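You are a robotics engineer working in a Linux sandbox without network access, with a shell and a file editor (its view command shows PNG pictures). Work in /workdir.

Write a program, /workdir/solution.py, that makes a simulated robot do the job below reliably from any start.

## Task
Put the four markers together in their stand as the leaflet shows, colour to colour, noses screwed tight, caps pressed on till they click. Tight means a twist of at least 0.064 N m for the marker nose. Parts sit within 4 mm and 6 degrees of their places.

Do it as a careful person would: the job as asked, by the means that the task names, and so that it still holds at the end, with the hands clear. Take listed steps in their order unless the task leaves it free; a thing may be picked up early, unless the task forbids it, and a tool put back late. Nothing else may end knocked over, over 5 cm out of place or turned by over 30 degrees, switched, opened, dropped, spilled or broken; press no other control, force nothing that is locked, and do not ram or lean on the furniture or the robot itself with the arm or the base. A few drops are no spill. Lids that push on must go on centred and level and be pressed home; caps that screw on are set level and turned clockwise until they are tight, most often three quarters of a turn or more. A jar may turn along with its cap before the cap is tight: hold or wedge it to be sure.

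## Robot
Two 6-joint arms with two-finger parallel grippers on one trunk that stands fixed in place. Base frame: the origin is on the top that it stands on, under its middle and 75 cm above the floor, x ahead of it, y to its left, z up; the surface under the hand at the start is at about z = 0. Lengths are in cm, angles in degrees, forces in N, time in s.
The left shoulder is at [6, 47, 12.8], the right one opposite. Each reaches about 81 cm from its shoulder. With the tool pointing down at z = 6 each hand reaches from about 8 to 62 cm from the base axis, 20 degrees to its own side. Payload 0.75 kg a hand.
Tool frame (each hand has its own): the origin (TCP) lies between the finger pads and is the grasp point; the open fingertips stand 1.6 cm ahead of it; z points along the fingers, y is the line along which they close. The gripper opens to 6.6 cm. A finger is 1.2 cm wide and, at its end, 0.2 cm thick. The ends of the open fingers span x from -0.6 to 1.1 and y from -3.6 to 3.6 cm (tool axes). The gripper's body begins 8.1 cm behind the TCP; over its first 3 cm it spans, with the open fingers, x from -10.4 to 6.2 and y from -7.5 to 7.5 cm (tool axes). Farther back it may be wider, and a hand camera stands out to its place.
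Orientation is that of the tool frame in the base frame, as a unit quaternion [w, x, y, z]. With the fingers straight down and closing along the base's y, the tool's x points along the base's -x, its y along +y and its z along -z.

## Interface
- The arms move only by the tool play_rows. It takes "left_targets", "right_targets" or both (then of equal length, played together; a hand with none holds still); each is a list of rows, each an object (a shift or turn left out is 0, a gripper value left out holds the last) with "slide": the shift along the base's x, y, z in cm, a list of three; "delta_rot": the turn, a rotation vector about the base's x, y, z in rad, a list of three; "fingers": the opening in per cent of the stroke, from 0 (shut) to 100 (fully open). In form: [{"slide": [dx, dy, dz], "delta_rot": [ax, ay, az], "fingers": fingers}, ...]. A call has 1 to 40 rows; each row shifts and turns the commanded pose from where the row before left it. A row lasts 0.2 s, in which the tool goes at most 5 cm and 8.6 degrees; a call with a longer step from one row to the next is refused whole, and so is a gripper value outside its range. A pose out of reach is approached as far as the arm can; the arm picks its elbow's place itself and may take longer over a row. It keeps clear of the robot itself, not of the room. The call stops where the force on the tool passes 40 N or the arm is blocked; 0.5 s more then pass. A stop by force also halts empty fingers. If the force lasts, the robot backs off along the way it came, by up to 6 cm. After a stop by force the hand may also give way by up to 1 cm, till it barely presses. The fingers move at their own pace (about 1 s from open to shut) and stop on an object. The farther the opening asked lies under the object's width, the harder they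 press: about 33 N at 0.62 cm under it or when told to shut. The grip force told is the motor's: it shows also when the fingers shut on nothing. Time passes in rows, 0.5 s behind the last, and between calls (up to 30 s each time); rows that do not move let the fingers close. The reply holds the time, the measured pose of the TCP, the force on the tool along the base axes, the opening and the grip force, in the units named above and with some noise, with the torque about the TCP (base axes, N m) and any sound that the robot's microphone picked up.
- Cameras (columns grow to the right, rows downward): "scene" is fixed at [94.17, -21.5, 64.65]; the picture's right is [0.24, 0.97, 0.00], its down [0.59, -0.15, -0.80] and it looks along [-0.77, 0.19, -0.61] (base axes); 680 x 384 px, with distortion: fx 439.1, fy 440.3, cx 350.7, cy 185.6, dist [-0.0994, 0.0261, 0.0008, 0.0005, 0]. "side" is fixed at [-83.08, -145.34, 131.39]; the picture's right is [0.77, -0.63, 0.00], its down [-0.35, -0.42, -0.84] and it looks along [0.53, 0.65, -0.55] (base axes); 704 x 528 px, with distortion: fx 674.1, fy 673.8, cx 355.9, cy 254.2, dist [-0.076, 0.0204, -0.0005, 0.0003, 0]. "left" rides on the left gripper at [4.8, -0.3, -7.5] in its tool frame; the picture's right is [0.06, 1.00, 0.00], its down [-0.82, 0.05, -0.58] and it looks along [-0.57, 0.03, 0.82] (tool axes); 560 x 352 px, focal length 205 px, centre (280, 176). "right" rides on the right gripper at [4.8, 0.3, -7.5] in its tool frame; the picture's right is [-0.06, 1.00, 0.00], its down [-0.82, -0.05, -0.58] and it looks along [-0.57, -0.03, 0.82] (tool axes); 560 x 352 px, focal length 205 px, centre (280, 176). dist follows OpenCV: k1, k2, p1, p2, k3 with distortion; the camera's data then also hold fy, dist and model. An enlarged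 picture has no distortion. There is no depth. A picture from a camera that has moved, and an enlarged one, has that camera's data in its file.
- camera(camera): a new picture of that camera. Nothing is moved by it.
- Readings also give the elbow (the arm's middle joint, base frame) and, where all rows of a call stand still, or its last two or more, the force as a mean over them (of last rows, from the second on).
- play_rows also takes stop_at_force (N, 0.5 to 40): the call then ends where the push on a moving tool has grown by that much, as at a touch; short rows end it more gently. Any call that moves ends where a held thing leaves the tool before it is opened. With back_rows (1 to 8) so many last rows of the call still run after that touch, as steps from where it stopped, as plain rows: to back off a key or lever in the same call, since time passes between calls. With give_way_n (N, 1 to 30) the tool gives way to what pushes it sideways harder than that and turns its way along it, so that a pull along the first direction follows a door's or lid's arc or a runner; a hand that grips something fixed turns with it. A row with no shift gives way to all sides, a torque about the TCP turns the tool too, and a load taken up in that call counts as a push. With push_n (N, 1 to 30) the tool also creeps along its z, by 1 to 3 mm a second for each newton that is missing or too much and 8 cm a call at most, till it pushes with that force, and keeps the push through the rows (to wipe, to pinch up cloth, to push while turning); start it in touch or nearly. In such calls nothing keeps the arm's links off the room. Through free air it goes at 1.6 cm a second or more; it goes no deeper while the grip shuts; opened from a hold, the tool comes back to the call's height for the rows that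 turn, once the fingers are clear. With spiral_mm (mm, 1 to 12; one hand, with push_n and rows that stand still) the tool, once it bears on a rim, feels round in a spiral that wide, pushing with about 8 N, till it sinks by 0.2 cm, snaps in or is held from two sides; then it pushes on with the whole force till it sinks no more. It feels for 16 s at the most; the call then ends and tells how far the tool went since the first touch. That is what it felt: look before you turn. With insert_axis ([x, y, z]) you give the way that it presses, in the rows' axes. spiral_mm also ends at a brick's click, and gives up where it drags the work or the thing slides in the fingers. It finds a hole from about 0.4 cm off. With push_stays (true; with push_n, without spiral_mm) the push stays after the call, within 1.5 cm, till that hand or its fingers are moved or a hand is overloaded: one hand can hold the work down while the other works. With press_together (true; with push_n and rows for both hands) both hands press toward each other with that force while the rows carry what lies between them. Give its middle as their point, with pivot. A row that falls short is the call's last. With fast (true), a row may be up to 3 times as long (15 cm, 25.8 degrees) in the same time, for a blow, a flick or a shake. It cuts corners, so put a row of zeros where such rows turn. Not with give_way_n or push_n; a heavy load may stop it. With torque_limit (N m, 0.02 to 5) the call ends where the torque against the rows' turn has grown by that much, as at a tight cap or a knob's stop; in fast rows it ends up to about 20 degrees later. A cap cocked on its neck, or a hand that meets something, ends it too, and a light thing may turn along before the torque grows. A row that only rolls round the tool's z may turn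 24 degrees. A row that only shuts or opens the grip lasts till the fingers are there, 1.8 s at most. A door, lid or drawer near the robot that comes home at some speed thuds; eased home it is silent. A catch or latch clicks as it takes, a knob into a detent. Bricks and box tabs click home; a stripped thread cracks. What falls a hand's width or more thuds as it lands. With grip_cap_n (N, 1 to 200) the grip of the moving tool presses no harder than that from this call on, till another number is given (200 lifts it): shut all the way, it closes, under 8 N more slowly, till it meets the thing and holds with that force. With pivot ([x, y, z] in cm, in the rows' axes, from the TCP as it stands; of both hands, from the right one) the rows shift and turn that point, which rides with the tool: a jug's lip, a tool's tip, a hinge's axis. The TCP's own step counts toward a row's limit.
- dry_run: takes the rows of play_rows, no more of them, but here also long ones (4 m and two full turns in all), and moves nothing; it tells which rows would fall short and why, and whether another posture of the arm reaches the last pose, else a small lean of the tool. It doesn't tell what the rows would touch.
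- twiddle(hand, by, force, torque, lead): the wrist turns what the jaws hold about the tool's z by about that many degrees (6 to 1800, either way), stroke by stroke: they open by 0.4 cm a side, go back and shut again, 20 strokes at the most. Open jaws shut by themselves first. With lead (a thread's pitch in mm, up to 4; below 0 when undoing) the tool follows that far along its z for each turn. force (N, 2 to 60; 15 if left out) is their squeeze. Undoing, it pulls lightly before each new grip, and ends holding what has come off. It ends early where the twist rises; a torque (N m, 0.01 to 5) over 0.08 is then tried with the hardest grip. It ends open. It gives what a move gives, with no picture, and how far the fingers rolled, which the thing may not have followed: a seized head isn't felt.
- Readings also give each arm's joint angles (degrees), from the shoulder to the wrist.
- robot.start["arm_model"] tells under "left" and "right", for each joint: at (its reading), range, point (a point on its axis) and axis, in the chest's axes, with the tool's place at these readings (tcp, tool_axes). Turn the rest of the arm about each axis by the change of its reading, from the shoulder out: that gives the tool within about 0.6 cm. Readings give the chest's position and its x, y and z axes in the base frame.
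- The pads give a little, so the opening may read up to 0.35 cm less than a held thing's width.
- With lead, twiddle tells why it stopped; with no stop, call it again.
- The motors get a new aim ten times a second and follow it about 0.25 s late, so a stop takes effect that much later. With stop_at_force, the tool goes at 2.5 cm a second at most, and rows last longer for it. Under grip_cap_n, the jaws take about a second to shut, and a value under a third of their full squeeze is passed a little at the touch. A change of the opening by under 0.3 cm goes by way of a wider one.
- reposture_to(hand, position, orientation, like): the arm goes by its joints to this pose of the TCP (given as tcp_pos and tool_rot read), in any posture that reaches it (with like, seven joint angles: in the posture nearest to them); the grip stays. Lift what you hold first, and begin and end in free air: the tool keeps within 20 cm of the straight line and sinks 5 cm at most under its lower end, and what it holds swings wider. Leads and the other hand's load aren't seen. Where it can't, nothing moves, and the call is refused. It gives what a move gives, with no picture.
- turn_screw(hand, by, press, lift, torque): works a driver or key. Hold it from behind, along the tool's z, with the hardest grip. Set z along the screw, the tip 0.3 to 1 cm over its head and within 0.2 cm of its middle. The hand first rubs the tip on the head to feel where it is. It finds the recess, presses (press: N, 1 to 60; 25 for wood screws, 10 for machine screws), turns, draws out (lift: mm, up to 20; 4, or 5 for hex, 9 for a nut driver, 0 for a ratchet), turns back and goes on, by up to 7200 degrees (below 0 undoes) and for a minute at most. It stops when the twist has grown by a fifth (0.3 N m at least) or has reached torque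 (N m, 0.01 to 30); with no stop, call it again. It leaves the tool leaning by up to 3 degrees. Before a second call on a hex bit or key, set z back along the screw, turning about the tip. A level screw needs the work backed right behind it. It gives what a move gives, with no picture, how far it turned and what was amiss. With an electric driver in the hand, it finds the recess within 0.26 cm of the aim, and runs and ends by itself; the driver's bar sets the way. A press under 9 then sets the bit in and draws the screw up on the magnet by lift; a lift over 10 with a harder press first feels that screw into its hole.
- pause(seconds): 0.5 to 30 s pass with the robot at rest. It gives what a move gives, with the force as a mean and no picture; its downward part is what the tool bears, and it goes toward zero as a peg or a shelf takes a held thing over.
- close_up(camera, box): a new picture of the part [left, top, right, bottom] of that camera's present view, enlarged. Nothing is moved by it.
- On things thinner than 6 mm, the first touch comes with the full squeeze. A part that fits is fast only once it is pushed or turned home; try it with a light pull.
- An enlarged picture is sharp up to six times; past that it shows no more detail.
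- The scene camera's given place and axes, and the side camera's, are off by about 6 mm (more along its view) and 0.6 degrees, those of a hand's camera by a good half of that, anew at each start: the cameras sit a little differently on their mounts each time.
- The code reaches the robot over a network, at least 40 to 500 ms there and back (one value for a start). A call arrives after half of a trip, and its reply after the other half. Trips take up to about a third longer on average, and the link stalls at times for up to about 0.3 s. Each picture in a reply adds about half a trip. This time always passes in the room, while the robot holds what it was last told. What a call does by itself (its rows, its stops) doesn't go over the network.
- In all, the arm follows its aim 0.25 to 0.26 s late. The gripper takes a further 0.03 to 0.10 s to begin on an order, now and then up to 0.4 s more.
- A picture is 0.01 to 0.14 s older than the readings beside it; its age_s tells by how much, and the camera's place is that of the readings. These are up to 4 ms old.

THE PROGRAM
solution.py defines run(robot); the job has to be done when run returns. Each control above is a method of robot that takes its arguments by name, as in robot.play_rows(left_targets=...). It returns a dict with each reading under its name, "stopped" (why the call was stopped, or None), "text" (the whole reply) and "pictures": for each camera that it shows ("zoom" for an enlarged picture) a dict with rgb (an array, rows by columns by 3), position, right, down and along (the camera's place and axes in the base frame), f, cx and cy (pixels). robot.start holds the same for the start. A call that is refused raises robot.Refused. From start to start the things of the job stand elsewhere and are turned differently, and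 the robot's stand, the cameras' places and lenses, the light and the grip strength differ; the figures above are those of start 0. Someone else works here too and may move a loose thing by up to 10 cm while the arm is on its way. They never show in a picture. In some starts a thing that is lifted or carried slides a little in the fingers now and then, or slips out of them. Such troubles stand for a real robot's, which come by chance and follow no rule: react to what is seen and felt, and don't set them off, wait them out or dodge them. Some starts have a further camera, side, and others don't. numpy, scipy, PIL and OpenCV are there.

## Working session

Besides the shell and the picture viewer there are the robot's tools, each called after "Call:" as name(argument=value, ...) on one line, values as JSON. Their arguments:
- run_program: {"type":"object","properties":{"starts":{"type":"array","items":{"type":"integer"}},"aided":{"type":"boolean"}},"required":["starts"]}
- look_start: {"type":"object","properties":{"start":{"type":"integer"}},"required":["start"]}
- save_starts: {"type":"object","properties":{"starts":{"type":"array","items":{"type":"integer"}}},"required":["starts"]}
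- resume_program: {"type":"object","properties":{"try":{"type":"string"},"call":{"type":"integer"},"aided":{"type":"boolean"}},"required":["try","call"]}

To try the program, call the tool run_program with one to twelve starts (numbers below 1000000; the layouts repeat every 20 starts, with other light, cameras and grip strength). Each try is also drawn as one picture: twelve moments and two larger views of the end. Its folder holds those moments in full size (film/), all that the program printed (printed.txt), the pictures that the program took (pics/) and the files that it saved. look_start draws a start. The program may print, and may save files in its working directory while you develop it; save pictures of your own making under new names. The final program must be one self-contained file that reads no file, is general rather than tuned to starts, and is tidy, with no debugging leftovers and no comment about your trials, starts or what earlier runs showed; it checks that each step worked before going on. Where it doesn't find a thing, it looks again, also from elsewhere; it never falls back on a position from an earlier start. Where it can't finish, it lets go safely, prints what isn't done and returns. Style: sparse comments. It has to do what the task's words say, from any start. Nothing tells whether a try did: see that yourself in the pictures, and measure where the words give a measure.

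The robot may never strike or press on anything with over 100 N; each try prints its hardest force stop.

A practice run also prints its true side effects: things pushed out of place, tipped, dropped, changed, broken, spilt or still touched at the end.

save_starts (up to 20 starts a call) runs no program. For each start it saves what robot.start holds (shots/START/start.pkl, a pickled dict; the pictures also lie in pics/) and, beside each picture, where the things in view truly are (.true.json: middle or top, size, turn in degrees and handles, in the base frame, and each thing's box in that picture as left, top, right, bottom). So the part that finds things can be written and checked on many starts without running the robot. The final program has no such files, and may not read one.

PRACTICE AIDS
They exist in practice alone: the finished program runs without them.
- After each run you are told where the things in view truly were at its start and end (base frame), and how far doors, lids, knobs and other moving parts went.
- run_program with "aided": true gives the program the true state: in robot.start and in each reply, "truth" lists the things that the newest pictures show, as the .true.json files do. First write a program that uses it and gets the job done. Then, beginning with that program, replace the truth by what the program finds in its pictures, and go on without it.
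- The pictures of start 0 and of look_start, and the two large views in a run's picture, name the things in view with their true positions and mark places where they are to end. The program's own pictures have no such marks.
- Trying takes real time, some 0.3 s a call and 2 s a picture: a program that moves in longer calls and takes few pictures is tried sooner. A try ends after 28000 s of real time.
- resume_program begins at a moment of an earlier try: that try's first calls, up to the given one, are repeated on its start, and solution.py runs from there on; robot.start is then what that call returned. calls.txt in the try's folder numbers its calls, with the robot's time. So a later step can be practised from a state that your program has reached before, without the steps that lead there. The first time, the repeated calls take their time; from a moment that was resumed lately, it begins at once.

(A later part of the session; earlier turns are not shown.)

Call:
run_program(starts=[700,702,705,706,707,710,711,712,717,719,704,714])

```text
start 700: the program ran to its end; ended at 1236 s after 731 calls; force stops 0; side effects: none; picture: runs/032_start700/film.png
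truly, at the start (base frame, cm): marker stand middle [27.9, 2.9, 1.9], turned -94.0 degrees; marker barrel middle [36.9, 29.0, 5.6], turned -90.0 degrees; ink cartridge middle [31.1, 22.0, 6.1], turned -90.0 degrees; marker barrel middle [25.3, 29.0, 5.6], turned -90.0 degrees; ink cartridge middle [42.7, 22.0, 6.1], turned -90.0 degrees; marker barrel middle [42.7, 29.0, 5.6], turned -90.0 degrees; ink cartridge middle [25.3, 22.0, 6.1], turned -90.0 degrees; marker barrel middle [31.1, 29.0, 5.6], turned -90.0 degrees; ink cartridge middle [36.9, 22.0, 6.1], turned -90.0 degrees; marker nose middle [20.1, -22.7, 3.0], turned -129.0 degrees; nib cap middle [18.1, -8.6, 2.0], turned -71.0 degrees; marker nose middle [19.5, 8.6, 3.0], turned 70.0 degrees; nib cap middle [41.4, -35.6, 2.0], turned -1.0 degrees; marker nose middle [46.6, -9.1, 3.0], turned -130.0 degrees; nib cap middle [14.2, -26.1, 2.0], turned -147.0 degrees; marker nose middle [29.4, -20.0, 3.8], turned -80.0 degrees
truly, at the end (base frame, cm): marker stand middle [27.9, 2.9, 1.9], turned -94.0 degrees; marker barrel middle [29.1, 12.8, 5.5], turned 152.0 degrees; ink cartridge middle [29.1, 12.8, 6.4], turned 52.0 degrees; marker barrel middle [28.7, 6.2, 5.5], turned 101.0 degrees; ink cartridge middle [28.7, 6.2, 6.4], turned 45.0 degrees; marker barrel middle [28.2, -0.4, 5.5], turned 84.0 degrees; ink cartridge middle [28.2, -0.5, 6.4], turned 112.0 degrees; marker barrel middle [27.8, -7.1, 5.5], turned 63.0 degrees; ink cartridge middle [27.8, -7.1, 6.4], turned -73.0 degrees; marker nose middle [29.1, 12.8, 12.4], turned -57.0 degrees; nib cap middle [29.1, 12.8, 14.2], turned -87.0 degrees; marker nose middle [28.7, 6.2, 12.4], turned 144.0 degrees; nib cap middle [28.7, 6.2, 14.2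], turned -64.0 degrees; marker nose middle [28.2, -0.4, 12.4], turned 88.0 degrees; nib cap middle [28.2, -0.4, 14.2], turned 109.0 degrees; marker nose middle [27.8, -7.1, 12.4], turned 25.0 degrees
all four markers are assembled

start 702: the program ran to its end; ended at 1388 s after 755 calls; force stops 0; side effects: none; picture: runs/032_start702/film.png
truly, at the start (base frame, cm): marker stand middle [27.5, 0.6, 1.9], turned 97.0 degrees; marker barrel middle [31.9, 29.0, 5.6], turned -90.0 degrees; ink cartridge middle [26.1, 22.0, 6.1], turned -90.0 degrees; marker barrel middle [20.3, 29.0, 5.6], turned -90.0 degrees; ink cartridge middle [37.7, 22.0, 6.1], turned -90.0 degrees; marker barrel middle [37.7, 29.0, 5.6], turned -90.0 degrees; ink cartridge middle [20.3, 22.0, 6.1], turned -90.0 degrees; marker barrel middle [26.1, 29.0, 5.6], turned -90.0 degrees; ink cartridge middle [31.9, 22.0, 6.1], turned -90.0 degrees; marker nose middle [22.1, -16.7, 3.8], turned -103.0 degrees; nib cap middle [16.7, 3.1, 2.0], turned -133.0 degrees; marker nose middle [20.3, -32.1, 3.0], turned 25.0 degrees; nib cap middle [45.7, -36.3, 2.0], turned 20.0 degrees; marker nose middle [47.4, -30.7, 3.0], turned 123.0 degrees; nib cap middle [40.4, -16.3, 2.8], turned 43.0 degrees; marker nose middle [13.0, -19.2, 3.0], turned 75.0 degrees
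truly, at the end (base frame, cm): marker stand middle [27.5, 0.6, 1.9], turned 97.0 degrees; marker barrel middle [28.0, -9.4, 5.5], turned -137.0 degrees; ink cartridge middle [28.0, -9.5, 6.4], turned -118.0 degrees; marker barrel middle [27.2, -2.8, 5.5], turned 77.0 degrees; ink cartridge middle [27.2, -2.9, 6.4], turned 67.0 degrees; marker barrel middle [26.4, 3.9, 5.5], turned 112.0 degrees; ink cartridge middle [26.5, 3.9, 6.4], turned -179.0 degrees; marker barrel middle [25.6, 10.4, 5.5], turned 133.0 degrees; ink cartridge middle [25.7, 10.4, 6.4], turned -139.0 degrees; marker nose middle [28.0, -9.4, 12.4], turned -135.0 degrees; nib cap middle [28.0, -9.4, 14.2], turned -162.0 degrees; marker nose middle [27.2, -2.8, 12.4], turned 33.0 degrees; nib cap middle [27.2, -2.8, 14.2], turned -101.0 degrees; marker nose middle [26.4, 3.9, 12.4], turned 118.0 degrees; nib cap middle [26.4, 3.9, 14.2], turned 72.0 degrees; marker nose middle [25.6, 10.4, 12.4], turned 31.0 degrees
all four markers are assembled

start 705: the program ran to its end; ended at 1343 s after 789 calls; force stops 0; side effects: none; picture: runs/032_start705/film.png
truly, at the start (base frame, cm): marker stand middle [27.3, -4.3, 1.9], turned -180.0 degrees; marker barrel middle [36.9, 29.0, 5.6], turned -90.0 degrees; ink cartridge middle [31.1, 22.0, 6.1], turned -90.0 degrees; marker barrel middle [25.3, 29.0, 5.6], turned -90.0 degrees; ink cartridge middle [42.7, 22.0, 6.1], turned -90.0 degrees; marker barrel middle [42.7, 29.0, 5.6], turned -90.0 degrees; ink cartridge middle [25.3, 22.0, 6.1], turned -90.0 degrees; marker barrel middle [31.1, 29.0, 5.6], turned -90.0 degrees; ink cartridge middle [36.9, 22.0, 6.1], turned -90.0 degrees; marker nose middle [28.0, -27.5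, 3.8], turned 179.0 degrees; nib cap middle [39.0, -23.8, 2.8], turned 110.0 degrees; marker nose middle [25.5, -34.2, 3.0], turned 3.0 degrees; nib cap middle [53.4, -30.6, 2.0], turned 179.0 degrees; marker nose middle [35.7, -30.9, 3.0], turned 28.0 degrees; nib cap middle [37.6, 13.0, 2.0], turned 148.0 degrees; marker nose middle [45.2, 0.1, 3.0], turned -46.0 degrees
truly, at the end (base frame, cm): marker stand middle [27.3, -4.3, 1.9], turned -180.0 degrees; marker barrel middle [37.1, -4.9, 5.5], turned -19.0 degrees; ink cartridge middle [37.1, -4.9, 6.4], turned -121.0 degrees; marker barrel middle [30.6, -4.9, 5.5], turned 42.0 degrees; ink cartridge middle [30.6, -4.9, 6.4], turned -96.0 degrees; marker barrel middle [24.0, -4.9, 5.5], turned 43.0 degrees; ink cartridge middle [23.9, -4.9, 6.4], turned 57.0 degrees; marker barrel middle [17.4, -4.9, 5.5], turned 6.0 degrees; ink cartridge middle [17.4, -4.9, 6.4], turned 29.0 degrees; marker nose middle [37.1, -4.9, 12.4], turned 177.0 degrees; nib cap middle [37.1, -4.9, 14.2], turned 127.0 degrees; marker nose middle [30.6, -4.9, 12.4], turned 93.0 degrees; nib cap middle [30.6, -4.9, 14.2], turned 89.0 degrees; marker nose middle [24.0, -4.9, 12.4], turned -51.0 degrees; nib cap middle [24.0, -4.9, 14.2], turned 116.0 degrees; marker nose middle [17.4, -4.9, 12.4], turned 119.0 degrees
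all four markers are assembled

start 706: the program ran to its end; ended at 1317 s after 722 calls; force stops 0; side effects: none; picture: runs/032_start706/film.png
truly, at the start (base frame, cm): marker stand middle [23.3, -3.9, 1.9], turned -96.0 degrees; marker barrel middle [31.9, 24.0, 5.6], turned -90.0 degrees; ink cartridge middle [26.1, 17.0, 6.1], turned -90.0 degrees; marker barrel middle [20.3, 24.0, 5.6], turned -90.0 degrees; ink cartridge middle [37.7, 17.0, 6.1], turned -90.0 degrees; marker barrel middle [37.7, 24.0, 5.6], turned -90.0 degrees; ink cartridge middle [20.3, 17.0, 6.1], turned -90.0 degrees; marker barrel middle [26.1, 24.0, 5.6], turned -90.0 degrees; ink cartridge middle [31.9, 17.0, 6.1], turned -90.0 degrees; marker nose middle [41.8, -13.8, 3.0], turned 173.0 degrees; nib cap middle [48.3, -36.6, 2.0], turned 0.0 degrees; marker nose middle [13.2, -7.9, 3.0], turned 14.0 degrees; nib cap middle [43.2, -6.5, 2.0], turned -45.0 degrees; marker nose middle [29.8, -40.5, 1.1], turned -8.0 degrees; nib cap middle [45.1, -27.9, 2.0], turned -146.0 degrees; marker nose middle [33.1, -11.9, 3.0], turned -113.0 degrees
truly, at the end (base frame, cm): marker stand middle [23.3, -3.9, 1.9], turned -96.0 degrees; marker barrel middle [25.0, 5.9, 5.5], turned 120.0 degrees; ink cartridge middle [25.0, 6.0, 6.4], turned 135.0 degrees; marker barrel middle [24.2, -0.6, 5.5], turned -49.0 degrees; ink cartridge middle [24.2, -0.7, 6.4], turned 69.0 degrees; marker barrel middle [23.5, -7.3, 5.5], turned 57.0 degrees; ink cartridge middle [23.5, -7.3, 6.4], turned -149.0 degrees; marker barrel middle [22.7, -13.8, 5.5], turned 165.0 degrees; ink cartridge middle [22.7, -13.9, 6.4], turned -73.0 degrees; marker nose middle [25.0, 5.9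, 12.4], turned 23.0 degrees; nib cap middle [25.0, 5.9, 14.2], turned 61.0 degrees; marker nose middle [24.2, -0.6, 12.4], turned -20.0 degrees; nib cap middle [24.2, -0.6, 14.2], turned -15.0 degrees; marker nose middle [23.5, -7.3, 12.4], turned 52.0 degrees; nib cap middle [23.5, -7.3, 14.2], turned -85.0 degrees; marker nose middle [22.7, -13.8, 12.4], turned 51.0 degrees
all four markers are assembled

start 707: the program ran to its end; ended at 1396 s after 849 calls; force stops 0; side effects: none; picture: runs/032_start707/film.png
truly, at the start (base frame, cm): marker stand middle [33.9, -3.6, 1.9], turned -89.0 degrees; marker barrel middle [42.1, 24.1, 5.6], turned -90.0 degrees; ink cartridge middle [36.2, 17.1, 6.1], turned -90.0 degrees; marker barrel middle [30.5, 24.2, 5.6], turned -90.0 degrees; ink cartridge middle [47.8, 17.1, 6.1], turned -90.0 degrees; marker barrel middle [47.9, 24.1, 5.6], turned -90.0 degrees; ink cartridge middle [30.4, 17.2, 6.1], turned -90.0 degrees; marker barrel middle [36.3, 24.1, 5.6], turned -90.0 degrees; ink cartridge middle [42.0, 17.1, 6.1], turned -90.0 degrees; marker nose middle [24.4, -20.6, 3.0], turned 64.0 degrees; nib cap middle [34.6, -20.4, 2.8], turned -59.0 degrees; marker nose middle [22.5, 0.8, 3.0], turned 119.0 degrees; nib cap middle [44.8, -24.0, 2.8], turned -168.0 degrees; marker nose middle [55.6, -28.0, 3.0], turned 19.0 degrees; nib cap middle [42.9, -9.6, 2.0], turned -71.0 degrees; marker nose middle [22.6, -5.0, 3.0], turned -48.0 degrees
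truly, at the end (base frame, cm): marker stand middle [33.9, -3.6, 1.9], turned -89.0 degrees; marker barrel middle [34.4, 6.3, 5.5], turned 52.0 degrees; ink cartridge middle [34.4, 6.4, 6.4], turned 83.0 degrees; marker barrel middle [34.4, -0.4, 5.5], turned 37.0 degrees; ink cartridge middle [34.4, -0.3, 6.4], turned 46.0 degrees; marker barrel middle [34.6, -6.9, 5.5], turned 179.0 degrees; ink cartridge middle [34.5, -6.9, 6.4], turned -126.0 degrees; marker barrel middle [34.6, -13.5, 5.5], turned 117.0 degrees; ink cartridge middle [34.5, -13.6, 6.4], turned 108.0 degrees; marker nose middle [34.4, 6.3, 12.4], turned -1.0 degrees; nib cap middle [34.4, 6.3, 14.2], turned -150.0 degrees; marker nose middle [34.4, -0.4, 12.4], turned -96.0 degrees; nib cap middle [34.4, -0.4, 14.2], turned -136.0 degrees; marker nose middle [34.6, -6.9, 12.4], turned 128.0 degrees; nib cap middle [34.6, -6.9, 14.2], turned 97.0 degrees; marker nose middle [34.6, -13.5, 12.4], turned -152.0 degrees
all four markers are assembled

start 710: the program ran to its end; ended at 1360 s after 802 calls; force stops 0; side effects: none; picture: runs/032_start710/film.png
truly, at the start (base frame, cm): marker stand middle [33.7, -10.5, 1.9], turned 1.0 degrees; marker barrel middle [41.9, 24.0, 5.6], turned -90.0 degrees; ink cartridge middle [36.1, 17.0, 6.1], turned -90.0 degrees; marker barrel middle [30.3, 24.0, 5.6], turned -90.0 degrees; ink cartridge middle [47.7, 17.0, 6.1], turned -90.0 degrees; marker barrel middle [47.7, 24.0, 5.6], turned -90.0 degrees; ink cartridge middle [30.3, 17.0, 6.1], turned -90.0 degrees; marker barrel middle [36.1, 24.0, 5.6], turned -90.0 degrees; ink cartridge middle [41.9, 17.0, 6.1], turned -90.0 degrees; marker nose middle [49.3, 8.4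, 3.0], turned 29.0 degrees; nib cap middle [56.9, -28.2, 2.0], turned -177.0 degrees; marker nose middle [45.1, -18.2, 3.0], turned -4.0 degrees; nib cap middle [25.4, -18.3, 2.0], turned 41.0 degrees; marker nose middle [43.2, 8.7, 3.0], turned 142.0 degrees; nib cap middle [42.8, -39.9, 2.0], turned -55.0 degrees; marker nose middle [48.9, 0.3, 3.0], turned 95.0 degrees
truly, at the end (base frame, cm): marker stand middle [33.7, -10.5, 1.9], turned 1.0 degrees; marker barrel middle [23.7, -10.1, 5.5], turned 121.0 degrees; ink cartridge middle [23.7, -10.1, 6.4], turned -102.0 degrees; marker barrel middle [30.3, -10.0, 5.5], turned 160.0 degrees; ink cartridge middle [30.4, -9.9, 6.4], turned -49.0 degrees; marker barrel middle [36.9, -9.8, 5.5], turned 123.0 degrees; ink cartridge middle [36.9, -9.9, 6.4], turned -103.0 degrees; marker barrel middle [43.6, -9.7, 5.5], turned 122.0 degrees; ink cartridge middle [43.6, -9.7, 6.4], turned 6.0 degrees; marker nose middle [23.7, -10.1, 12.4], turned 152.0 degrees; nib cap middle [23.7, -10.1, 14.2], turned -130.0 degrees; marker nose middle [30.3, -9.9, 12.4], turned 26.0 degrees; nib cap middle [30.3, -9.9, 14.2], turned 57.0 degrees; marker nose middle [36.9, -9.8, 12.4], turned -97.0 degrees; nib cap middle [36.9, -9.8, 14.2], turned 156.0 degrees; marker nose middle [43.6, -9.7, 12.4], turned -82.0 degrees
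all four markers are assembled

start 711: the program ran to its end; ended at 1833 s after 1002 calls; force stops 0; side effects: none; picture: runs/032_start711/film.png
truly, at the start (base frame, cm): marker stand middle [35.2, 0.2, 1.9], turned 173.0 degrees; marker barrel middle [41.9, 24.0, 5.6], turned -90.0 degrees; ink cartridge middle [36.1, 17.0, 6.1], turned -90.0 degrees; marker barrel middle [30.3, 24.0, 5.6], turned -90.0 degrees; ink cartridge middle [47.7, 17.0, 6.1], turned -90.0 degrees; marker barrel middle [47.7, 24.0, 5.6], turned -90.0 degrees; ink cartridge middle [30.3, 17.0, 6.1], turned -90.0 degrees; marker barrel middle [36.1, 24.0, 5.6], turned -90.0 degrees; ink cartridge middle [41.9, 17.0, 6.1], turned -90.0 degrees; marker nose middle [44.1, -28.9, 3.8], turned 36.0 degrees; nib cap middle [31.2, -14.5, 2.0], turned 138.0 degrees; marker nose middle [32.8, -41.2, 3.0], turned -23.0 degrees; nib cap middle [25.2, -40.0, 2.0], turned -151.0 degrees; marker nose middle [49.5, -30.9, 3.8], turned -120.0 degrees; nib cap middle [32.4, -22.7, 2.8], turned -78.0 degrees; marker nose middle [33.8, 9.8, 3.0], turned -71.0 degrees
truly, at the end (base frame, cm): marker stand middle [35.3, 0.1, 1.9], turned 173.0 degrees; marker barrel middle [45.0, -1.7, 5.5], turned 46.0 degrees; ink cartridge middle [44.9, -1.7, 6.4], turned 168.0 degrees; marker barrel middle [38.5, -0.9, 5.5], turned 47.0 degrees; ink cartridge middle [38.5, -0.8, 6.4], turned 31.0 degrees; marker barrel middle [32.0, 0.0, 5.5], turned 9.0 degrees; ink cartridge middle [32.0, 0.0, 6.4], turned 17.0 degrees; marker barrel middle [25.4, 0.8, 5.5], turned 89.0 degrees; ink cartridge middle [25.4, 0.8, 6.4], turned 167.0 degrees; marker nose middle [45.0, -1.7, 12.4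], turned 114.0 degrees; nib cap middle [45.0, -1.7, 14.2], turned -70.0 degrees; marker nose middle [38.5, -0.9, 12.4], turned -53.0 degrees; nib cap middle [38.5, -0.9, 14.2], turned -46.0 degrees; marker nose middle [32.0, 0.0, 12.4], turned -96.0 degrees; nib cap middle [32.0, 0.0, 14.2], turned -3.0 degrees; marker nose middle [25.4, 0.8, 12.4], turned -13.0 degrees
black nose: the fingers did not get around the black nose
all four markers are assembled

start 712: the program ran to its end; ended at 1484 s after 746 calls; force stops 0; side effects: none; picture: runs/032_start712/film.png
truly, at the start (base frame, cm): marker stand middle [32.7, 7.6, 1.9], turned 101.0 degrees; marker barrel middle [41.3, 34.1, 5.6], turned -90.0 degrees; ink cartridge middle [35.5, 27.0, 6.1], turned -90.0 degrees; marker barrel middle [29.7, 34.0, 5.6], turned -90.0 degrees; ink cartridge middle [47.1, 27.1, 6.1], turned -90.0 degrees; marker barrel middle [47.1, 34.1, 5.6], turned -90.0 degrees; ink cartridge middle [29.7, 27.0, 6.1], turned -90.0 degrees; marker barrel middle [35.5, 34.0, 5.6], turned -90.0 degrees; ink cartridge middle [41.3, 27.1, 6.1], turned -90.0 degrees; marker nose middle [49.4, 0.7, 3.0], turned 114.0 degrees; nib cap middle [52.2, -30.4, 2.0], turned -172.0 degrees; marker nose middle [18.5, 1.0, 3.0], turned 77.0 degrees; nib cap middle [48.9, -25.6, 2.0], turned 98.0 degrees; marker nose middle [43.0, -0.4, 3.0], turned 114.0 degrees; nib cap middle [22.9, -20.9, 2.0], turned -81.0 degrees; marker nose middle [34.1, -33.5, 3.0], turned -78.0 degrees
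truly, at the end (base frame, cm): marker stand middle [32.7, 7.6, 1.9], turned 101.0 degrees; marker barrel middle [34.0, -2.2, 5.5], turned 63.0 degrees; ink cartridge middle [34.0, -2.2, 6.4], turned -47.0 degrees; marker barrel middle [32.7, 4.3, 5.5], turned 147.0 degrees; ink cartridge middle [32.7, 4.2, 6.4], turned 58.0 degrees; marker barrel middle [31.4, 10.6, 5.5], turned 118.0 degrees; ink cartridge middle [31.4, 10.6, 6.4], turned -86.0 degrees; marker barrel middle [30.1, 17.1, 5.5], turned 73.0 degrees; ink cartridge middle [30.1, 17.0, 6.4], turned -117.0 degrees; marker nose middle [34.0, -2.2, 12.4], turned -49.0 degrees; nib cap middle [34.0, -2.2, 14.2], turned -156.0 degrees; marker nose middle [32.7, 4.3, 12.4], turned -177.0 degrees; nib cap middle [32.7, 4.3, 14.2], turned -124.0 degrees; marker nose middle [31.4, 10.6, 12.4], turned -69.0 degrees; nib cap middle [31.4, 10.6, 14.2], turned 39.0 degrees; marker nose middle [30.1, 17.1, 12.4], turned 9.0 degrees
all four markers are assembled

start 717: the program ran to its end; ended at 1584 s after 924 calls; force stops 0; side effects: none; picture: runs/032_start717/film.png
truly, at the start (base frame, cm): marker stand middle [28.6, -4.5, 1.9], turned 160.0 degrees; marker barrel middle [41.9, 24.0, 5.6], turned -90.0 degrees; ink cartridge middle [36.1, 17.0, 6.1], turned -90.0 degrees; marker barrel middle [30.3, 24.0, 5.6], turned -90.0 degrees; ink cartridge middle [47.7, 17.0, 6.1], turned -90.0 degrees; marker barrel middle [47.7, 24.0, 5.6], turned -90.0 degrees; ink cartridge middle [30.3, 17.0, 6.1], turned -90.0 degrees; marker barrel middle [36.1, 24.0, 5.6], turned -90.0 degrees; ink cartridge middle [41.9, 17.0, 6.1], turned -90.0 degrees; marker nose middle [39.0, 7.1,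 3.0], turned -10.0 degrees; nib cap middle [56.8, -32.2, 2.0], turned 124.0 degrees; marker nose middle [22.6, -28.5, 3.0], turned -8.0 degrees; nib cap middle [26.5, -23.3, 2.8], turned 67.0 degrees; marker nose middle [39.5, -19.4, 3.8], turned 21.0 degrees; nib cap middle [52.6, -24.4, 1.2], turned 102.0 degrees; marker nose middle [46.8, -10.0, 3.0], turned 165.0 degrees
truly, at the end (base frame, cm): marker stand middle [28.6, -4.5, 1.9], turned 160.0 degrees; marker barrel middle [37.6, -8.5, 5.5], turned 101.0 degrees; ink cartridge middle [37.7, -8.5, 6.4], turned -153.0 degrees; marker barrel middle [31.5, -6.2, 5.5], turned -6.0 degrees; ink cartridge middle [31.5, -6.2, 6.4], turned -10.0 degrees; marker barrel middle [25.3, -3.9, 5.5], turned -6.0 degrees; ink cartridge middle [25.3, -4.0, 6.4], turned -137.0 degrees; marker barrel middle [19.2, -1.6, 5.5], turned 25.0 degrees; ink cartridge middle [19.2, -1.7, 6.4], turned -32.0 degrees; marker nose middle [37.6, -8.5, 12.4], turned 60.0 degrees; nib cap middle [37.6, -8.5, 14.2], turned 173.0 degrees; marker nose middle [31.5, -6.2, 12.4], turned 122.0 degrees; nib cap middle [31.5, -6.2, 14.2], turned 174.0 degrees; marker nose middle [25.3, -3.9, 12.4], turned -95.0 degrees; nib cap middle [25.3, -3.9, 14.2], turned -154.0 degrees; marker nose middle [19.2, -1.6, 12.4], turned 119.0 degrees
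blue barrel: the blue barrel stands 1.5 cm too high
all four markers are assembled

start 719: the program ran to its end; ended at 2431 s after 1227 calls; force stops 0; side effects: none; picture: runs/032_start719/film.png
truly, at the start (base frame, cm): marker stand middle [24.5, 1.4, 1.9], turned -95.0 degrees; marker barrel middle [32.4, 28.8, 5.6], turned -91.0 degrees; ink cartridge middle [26.4, 22.0, 6.1], turned -91.0 degrees; marker barrel middle [20.8, 29.1, 5.6], turned -91.0 degrees; ink cartridge middle [38.0, 21.7, 6.1], turned -91.0 degrees; marker barrel middle [38.2, 28.7, 5.6], turned -91.0 degrees; ink cartridge middle [20.6, 22.1, 6.1], turned -91.0 degrees; marker barrel middle [26.6, 29.0, 5.6], turned -91.0 degrees; ink cartridge middle [32.2, 21.8, 6.1], turned -91.0 degrees; marker nose middle [29.5, -40.6, 3.0], turned -80.0 degrees; nib cap middle [15.8, -9.9, 2.0], turned 93.0 degrees; marker nose middle [33.5, -32.9, 3.0], turned 166.0 degrees; nib cap middle [39.9, 9.7, 2.0], turned -175.0 degrees; marker nose middle [33.5, -1.5, 3.0], turned 71.0 degrees; nib cap middle [36.5, 14.6, 2.0], turned 164.0 degrees; marker nose middle [14.7, 7.9, 3.0], turned 3.0 degrees
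truly, at the end (base frame, cm): marker stand middle [24.5, 1.4, 1.9], turned -95.0 degrees; marker barrel middle [25.9, 11.2, 5.5], turned 154.0 degrees; ink cartridge middle [25.9, 11.2, 6.4], turned -88.0 degrees; marker barrel middle [25.4, 4.7, 5.5], turned 138.0 degrees; ink cartridge middle [25.4, 4.8, 6.4], turned -143.0 degrees; marker barrel middle [24.7, -1.9, 5.5], turned 64.0 degrees; ink cartridge middle [24.7, -1.9, 6.4], turned 97.0 degrees; marker barrel middle [24.1, -8.5, 5.5], turned 55.0 degrees; ink cartridge middle [24.1, -8.4, 6.4], turned -27.0 degrees; marker nose middle [25.9, 11.2, 12.4], turned -77.0 degrees; nib cap middle [25.9, 11.2, 14.2], turned -157.0 degrees; marker nose middle [25.4, 4.7, 12.4], turned 120.0 degrees; nib cap middle [25.4, 4.7, 14.2], turned -86.0 degrees; marker nose middle [24.7, -1.9, 12.4], turned 117.0 degrees; nib cap middle [24.7, -1.9, 14.2], turned 134.0 degrees; marker nose middle [24.1, -8.5, 12.4], turned -169.0 degrees
green cap: the green cap is not where it was
green cap: the green cap is not on its marker
green cap: the green cap is not on its marker
green cap: the green cap is not on its marker
green cap: the green cap is not on its marker
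green cap: the green cap is not on its marker
not done: green cap

start 704: the program ran to its end; ended at 1626 s after 815 calls; force stops 0; side effects: none; picture: runs/032_start704/film.png
truly, at the start (base frame, cm): marker stand middle [35.4, 0.3, 1.9], turned 0.0 degrees; marker barrel middle [41.0, 34.1, 5.6], turned -89.0 degrees; ink cartridge middle [35.3, 27.0, 6.1], turned -89.0 degrees; marker barrel middle [29.4, 34.0, 5.6], turned -89.0 degrees; ink cartridge middle [46.9, 27.1, 6.1], turned -89.0 degrees; marker barrel middle [46.8, 34.1, 5.6], turned -89.0 degrees; ink cartridge middle [29.5, 27.0, 6.1], turned -89.0 degrees; marker barrel middle [35.2, 34.0, 5.6], turned -89.0 degrees; ink cartridge middle [41.1, 27.1, 6.1], turned -89.0 degrees; marker nose middle [38.5, -33.7, 3.0], turned 175.0 degrees; nib cap middle [38.7, -8.2, 2.0], turned -170.0 degrees; marker nose middle [46.1, 13.2, 3.0], turned 52.0 degrees; nib cap middle [31.8, -21.8, 2.8], turned -104.0 degrees; marker nose middle [18.0, -19.0, 1.1], turned 46.0 degrees; nib cap middle [46.5, -32.7, 2.0], turned -171.0 degrees; marker nose middle [29.5, -8.2, 3.0], turned 165.0 degrees
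truly, at the end (base frame, cm): marker stand middle [35.4, 0.2, 1.9], turned 0.0 degrees; marker barrel middle [25.5, 0.9, 5.5], turned 63.0 degrees; ink cartridge middle [25.5, 0.8, 6.4], turned 42.0 degrees; marker barrel middle [32.0, 0.8, 5.5], turned 52.0 degrees; marker barrel middle [38.7, 0.8, 5.5], turned 6.0 degrees; ink cartridge middle [38.8, 0.8, 6.4], turned 50.0 degrees; marker barrel middle [45.3, 0.8, 5.5], turned -3.0 degrees; ink cartridge middle [45.2, 0.8, 6.4], turned -93.0 degrees; marker nose middle [25.5, 0.9, 12.4], turned -95.0 degrees; nib cap middle [25.5, 0.9, 14.2], turned 162.0 degrees; marker nose middle [32.0, 0.8, 12.4], turned -126.0 degrees; nib cap middle [32.0, 0.8, 14.2], turned 28.0 degrees; marker nose middle [38.7, 0.8, 12.4], turned -135.0 degrees; nib cap middle [38.7, 0.8, 14.2], turned -8.0 degrees; marker nose middle [45.3, 0.8, 12.4], turned -91.0 degrees; nib cap middle [45.3, 0.8, 14.2], turned -81.0 degrees
all four markers are assembled

start 714: the program ran to its end; ended at 1633 s after 880 calls; force stops 0; side effects: none; picture: runs/032_start714/film.png
truly, at the start (base frame, cm): marker stand middle [20.7, 13.7, 1.9], turned -165.0 degrees; marker barrel middle [36.9, 34.0, 5.6], turned -90.0 degrees; ink cartridge middle [31.1, 27.0, 6.1], turned -90.0 degrees; marker barrel middle [25.3, 34.0, 5.6], turned -90.0 degrees; ink cartridge middle [42.7, 27.0, 6.1], turned -90.0 degrees; marker barrel middle [42.7, 34.0, 5.6], turned -90.0 degrees; ink cartridge middle [25.3, 27.0, 6.1], turned -90.0 degrees; marker barrel middle [31.1, 34.0, 5.6], turned -90.0 degrees; ink cartridge middle [36.9, 27.0, 6.1], turned -90.0 degrees; marker nose middle [16.1, -13.5, 1.1], turned -127.0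 degrees; nib cap middle [29.8, -2.0, 2.0], turned -167.0 degrees; marker nose middle [45.0, 12.6, 3.0], turned 9.0 degrees; nib cap middle [45.2, 4.4, 2.0], turned 156.0 degrees; marker nose middle [49.6, -32.0, 3.0], turned 50.0 degrees; nib cap middle [20.2, -24.8, 1.1], turned -32.0 degrees; marker nose middle [23.9, 0.5, 3.0], turned -77.0 degrees
truly, at the end (base frame, cm): marker stand middle [20.7, 13.7, 1.9], turned -165.0 degrees; marker barrel middle [30.4, 15.7, 5.5], turned 73.0 degrees; ink cartridge middle [30.3, 15.8, 6.4], turned 177.0 degrees; marker barrel middle [24.0, 13.9, 5.5], turned 34.0 degrees; ink cartridge middle [24.0, 13.9, 6.4], turned 65.0 degrees; marker barrel middle [17.6, 12.2, 5.5], turned 28.0 degrees; ink cartridge middle [17.6, 12.2, 6.4], turned 69.0 degrees; marker barrel middle [11.4, 10.5, 5.5], turned -6.0 degrees; ink cartridge middle [11.4, 10.6, 6.4], turned -110.0 degrees; marker nose middle [30.4, 15.7, 12.4], turned 89.0 degrees; nib cap middle [30.4, 15.7, 14.2], turned -77.0 degrees; marker nose middle [24.0, 13.9, 12.4], turned 64.0 degrees; nib cap middle [24.0, 13.9, 14.2], turned 141.0 degrees; marker nose middle [17.6, 12.2, 12.4], turned -174.0 degrees; nib cap middle [17.6, 12.2, 14.2], turned 123.0 degrees; marker nose middle [11.4, 10.5, 12.4], turned -99.0 degrees
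all four markers are assembled
```

```bash
cd /workdir; md5sum solution.py; ls runs | tail -15; ls runs/032_start719 runs/032_start719/pics | head -150; cat runs/032_start719/printed.txt
```

```text
4762c417e7b497e11fad23db63f21b20  solution.py
031_start658
031_start673
031_start674
032_start700
032_start702
032_start704
032_start705
032_start706
032_start707
032_start710
032_start711
032_start712
032_start714
032_start717
032_start719
runs/032_start719:
calls.txt
film
film.png
pics
printed.txt
solution.py

runs/032_start719/pics:
000_left.json
000_left.png
000_right.json
000_right.png
000_scene.json
000_scene.png
000_side.json
000_side.png
004_zoom.json
004_zoom.png
006_left.json
006_left.png
009_left.json
009_left.png
011_left.json
011_left.png
014_left.json
014_left.png
016_left.json
016_left.png
019_left.json
019_left.png
021_left.json
021_left.png
024_left.json
024_left.png
026_left.json
026_left.png
030_right.json
030_right.png
032_right.json
032_right.png
035_right.json
035_right.png
038_right.json
038_right.png
040_right.json
040_right.png
043_right.json
043_right.png
045_right.json
045_right.png
048_right.json
048_right.png
050_right.json
050_right.png
053_zoom.json
053_zoom.png
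056_zoom.json
056_zoom.png
068_zoom.json
068_zoom.png
069_zoom.json
069_zoom.png
072_zoom.json
072_zoom.png
073_zoom.json
073_zoom.png
086_zoom.json
086_zoom.png
088_zoom.json
088_zoom.png
098_zoom.json
098_zoom.png
099_zoom.json
099_zoom.png
1001_left.json
1001_left.png
1003_left.json
1003_left.png
1005_left.json
1005_left.png
1007_left.json
1007_left.png
1010_right.json
1010_right.png
1012_right.json
1012_right.png
1014_right.json
1014_right.png
1016_right.json
1016_right.png
1019_right.json
1019_right.png
1021_zoom.json
1021_zoom.png
1023_zoom.json
1023_zoom.png
1031_zoom.json
1031_zoom.png
1033_left.json
1033_left.png
1035_left.json
1035_left.png
1037_left.json
1037_left.png
1039_left.json
1039_left.png
103_zoom.json
103_zoom.png
1041_left.json
1041_left.png
1043_left.json
1043_left.png
1046_right.json
1046_right.png
1048_right.json
1048_right.png
104_zoom.json
104_zoom.png
1050_right.json
1050_right.png
1052_right.json
1052_right.png
1054_right.json
1054_right.png
1056_right.json
1056_right.png
1058_zoom.json
1058_zoom.png
1060_left.json
1060_left.png
1062_left.json
1062_left.png
1064_left.json
1064_left.png
1066_left.json
1066_left.png
1069_left.json
1069_left.png
1072_right.json
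1072_right.png
1074_right.json
1074_right.png
1076_right.json
1076_right.png
1078_right.json
1078_right.png
1080_right.json
1080_right.png
1082_zoom.json
green cap: the green cap is not where it was
green cap: the green cap is not on its marker
green cap: the green cap is not on its marker
green cap: the green cap is not on its marker
green cap: the green cap is not on its marker
green cap: the green cap is not on its marker
not done: green cap
```

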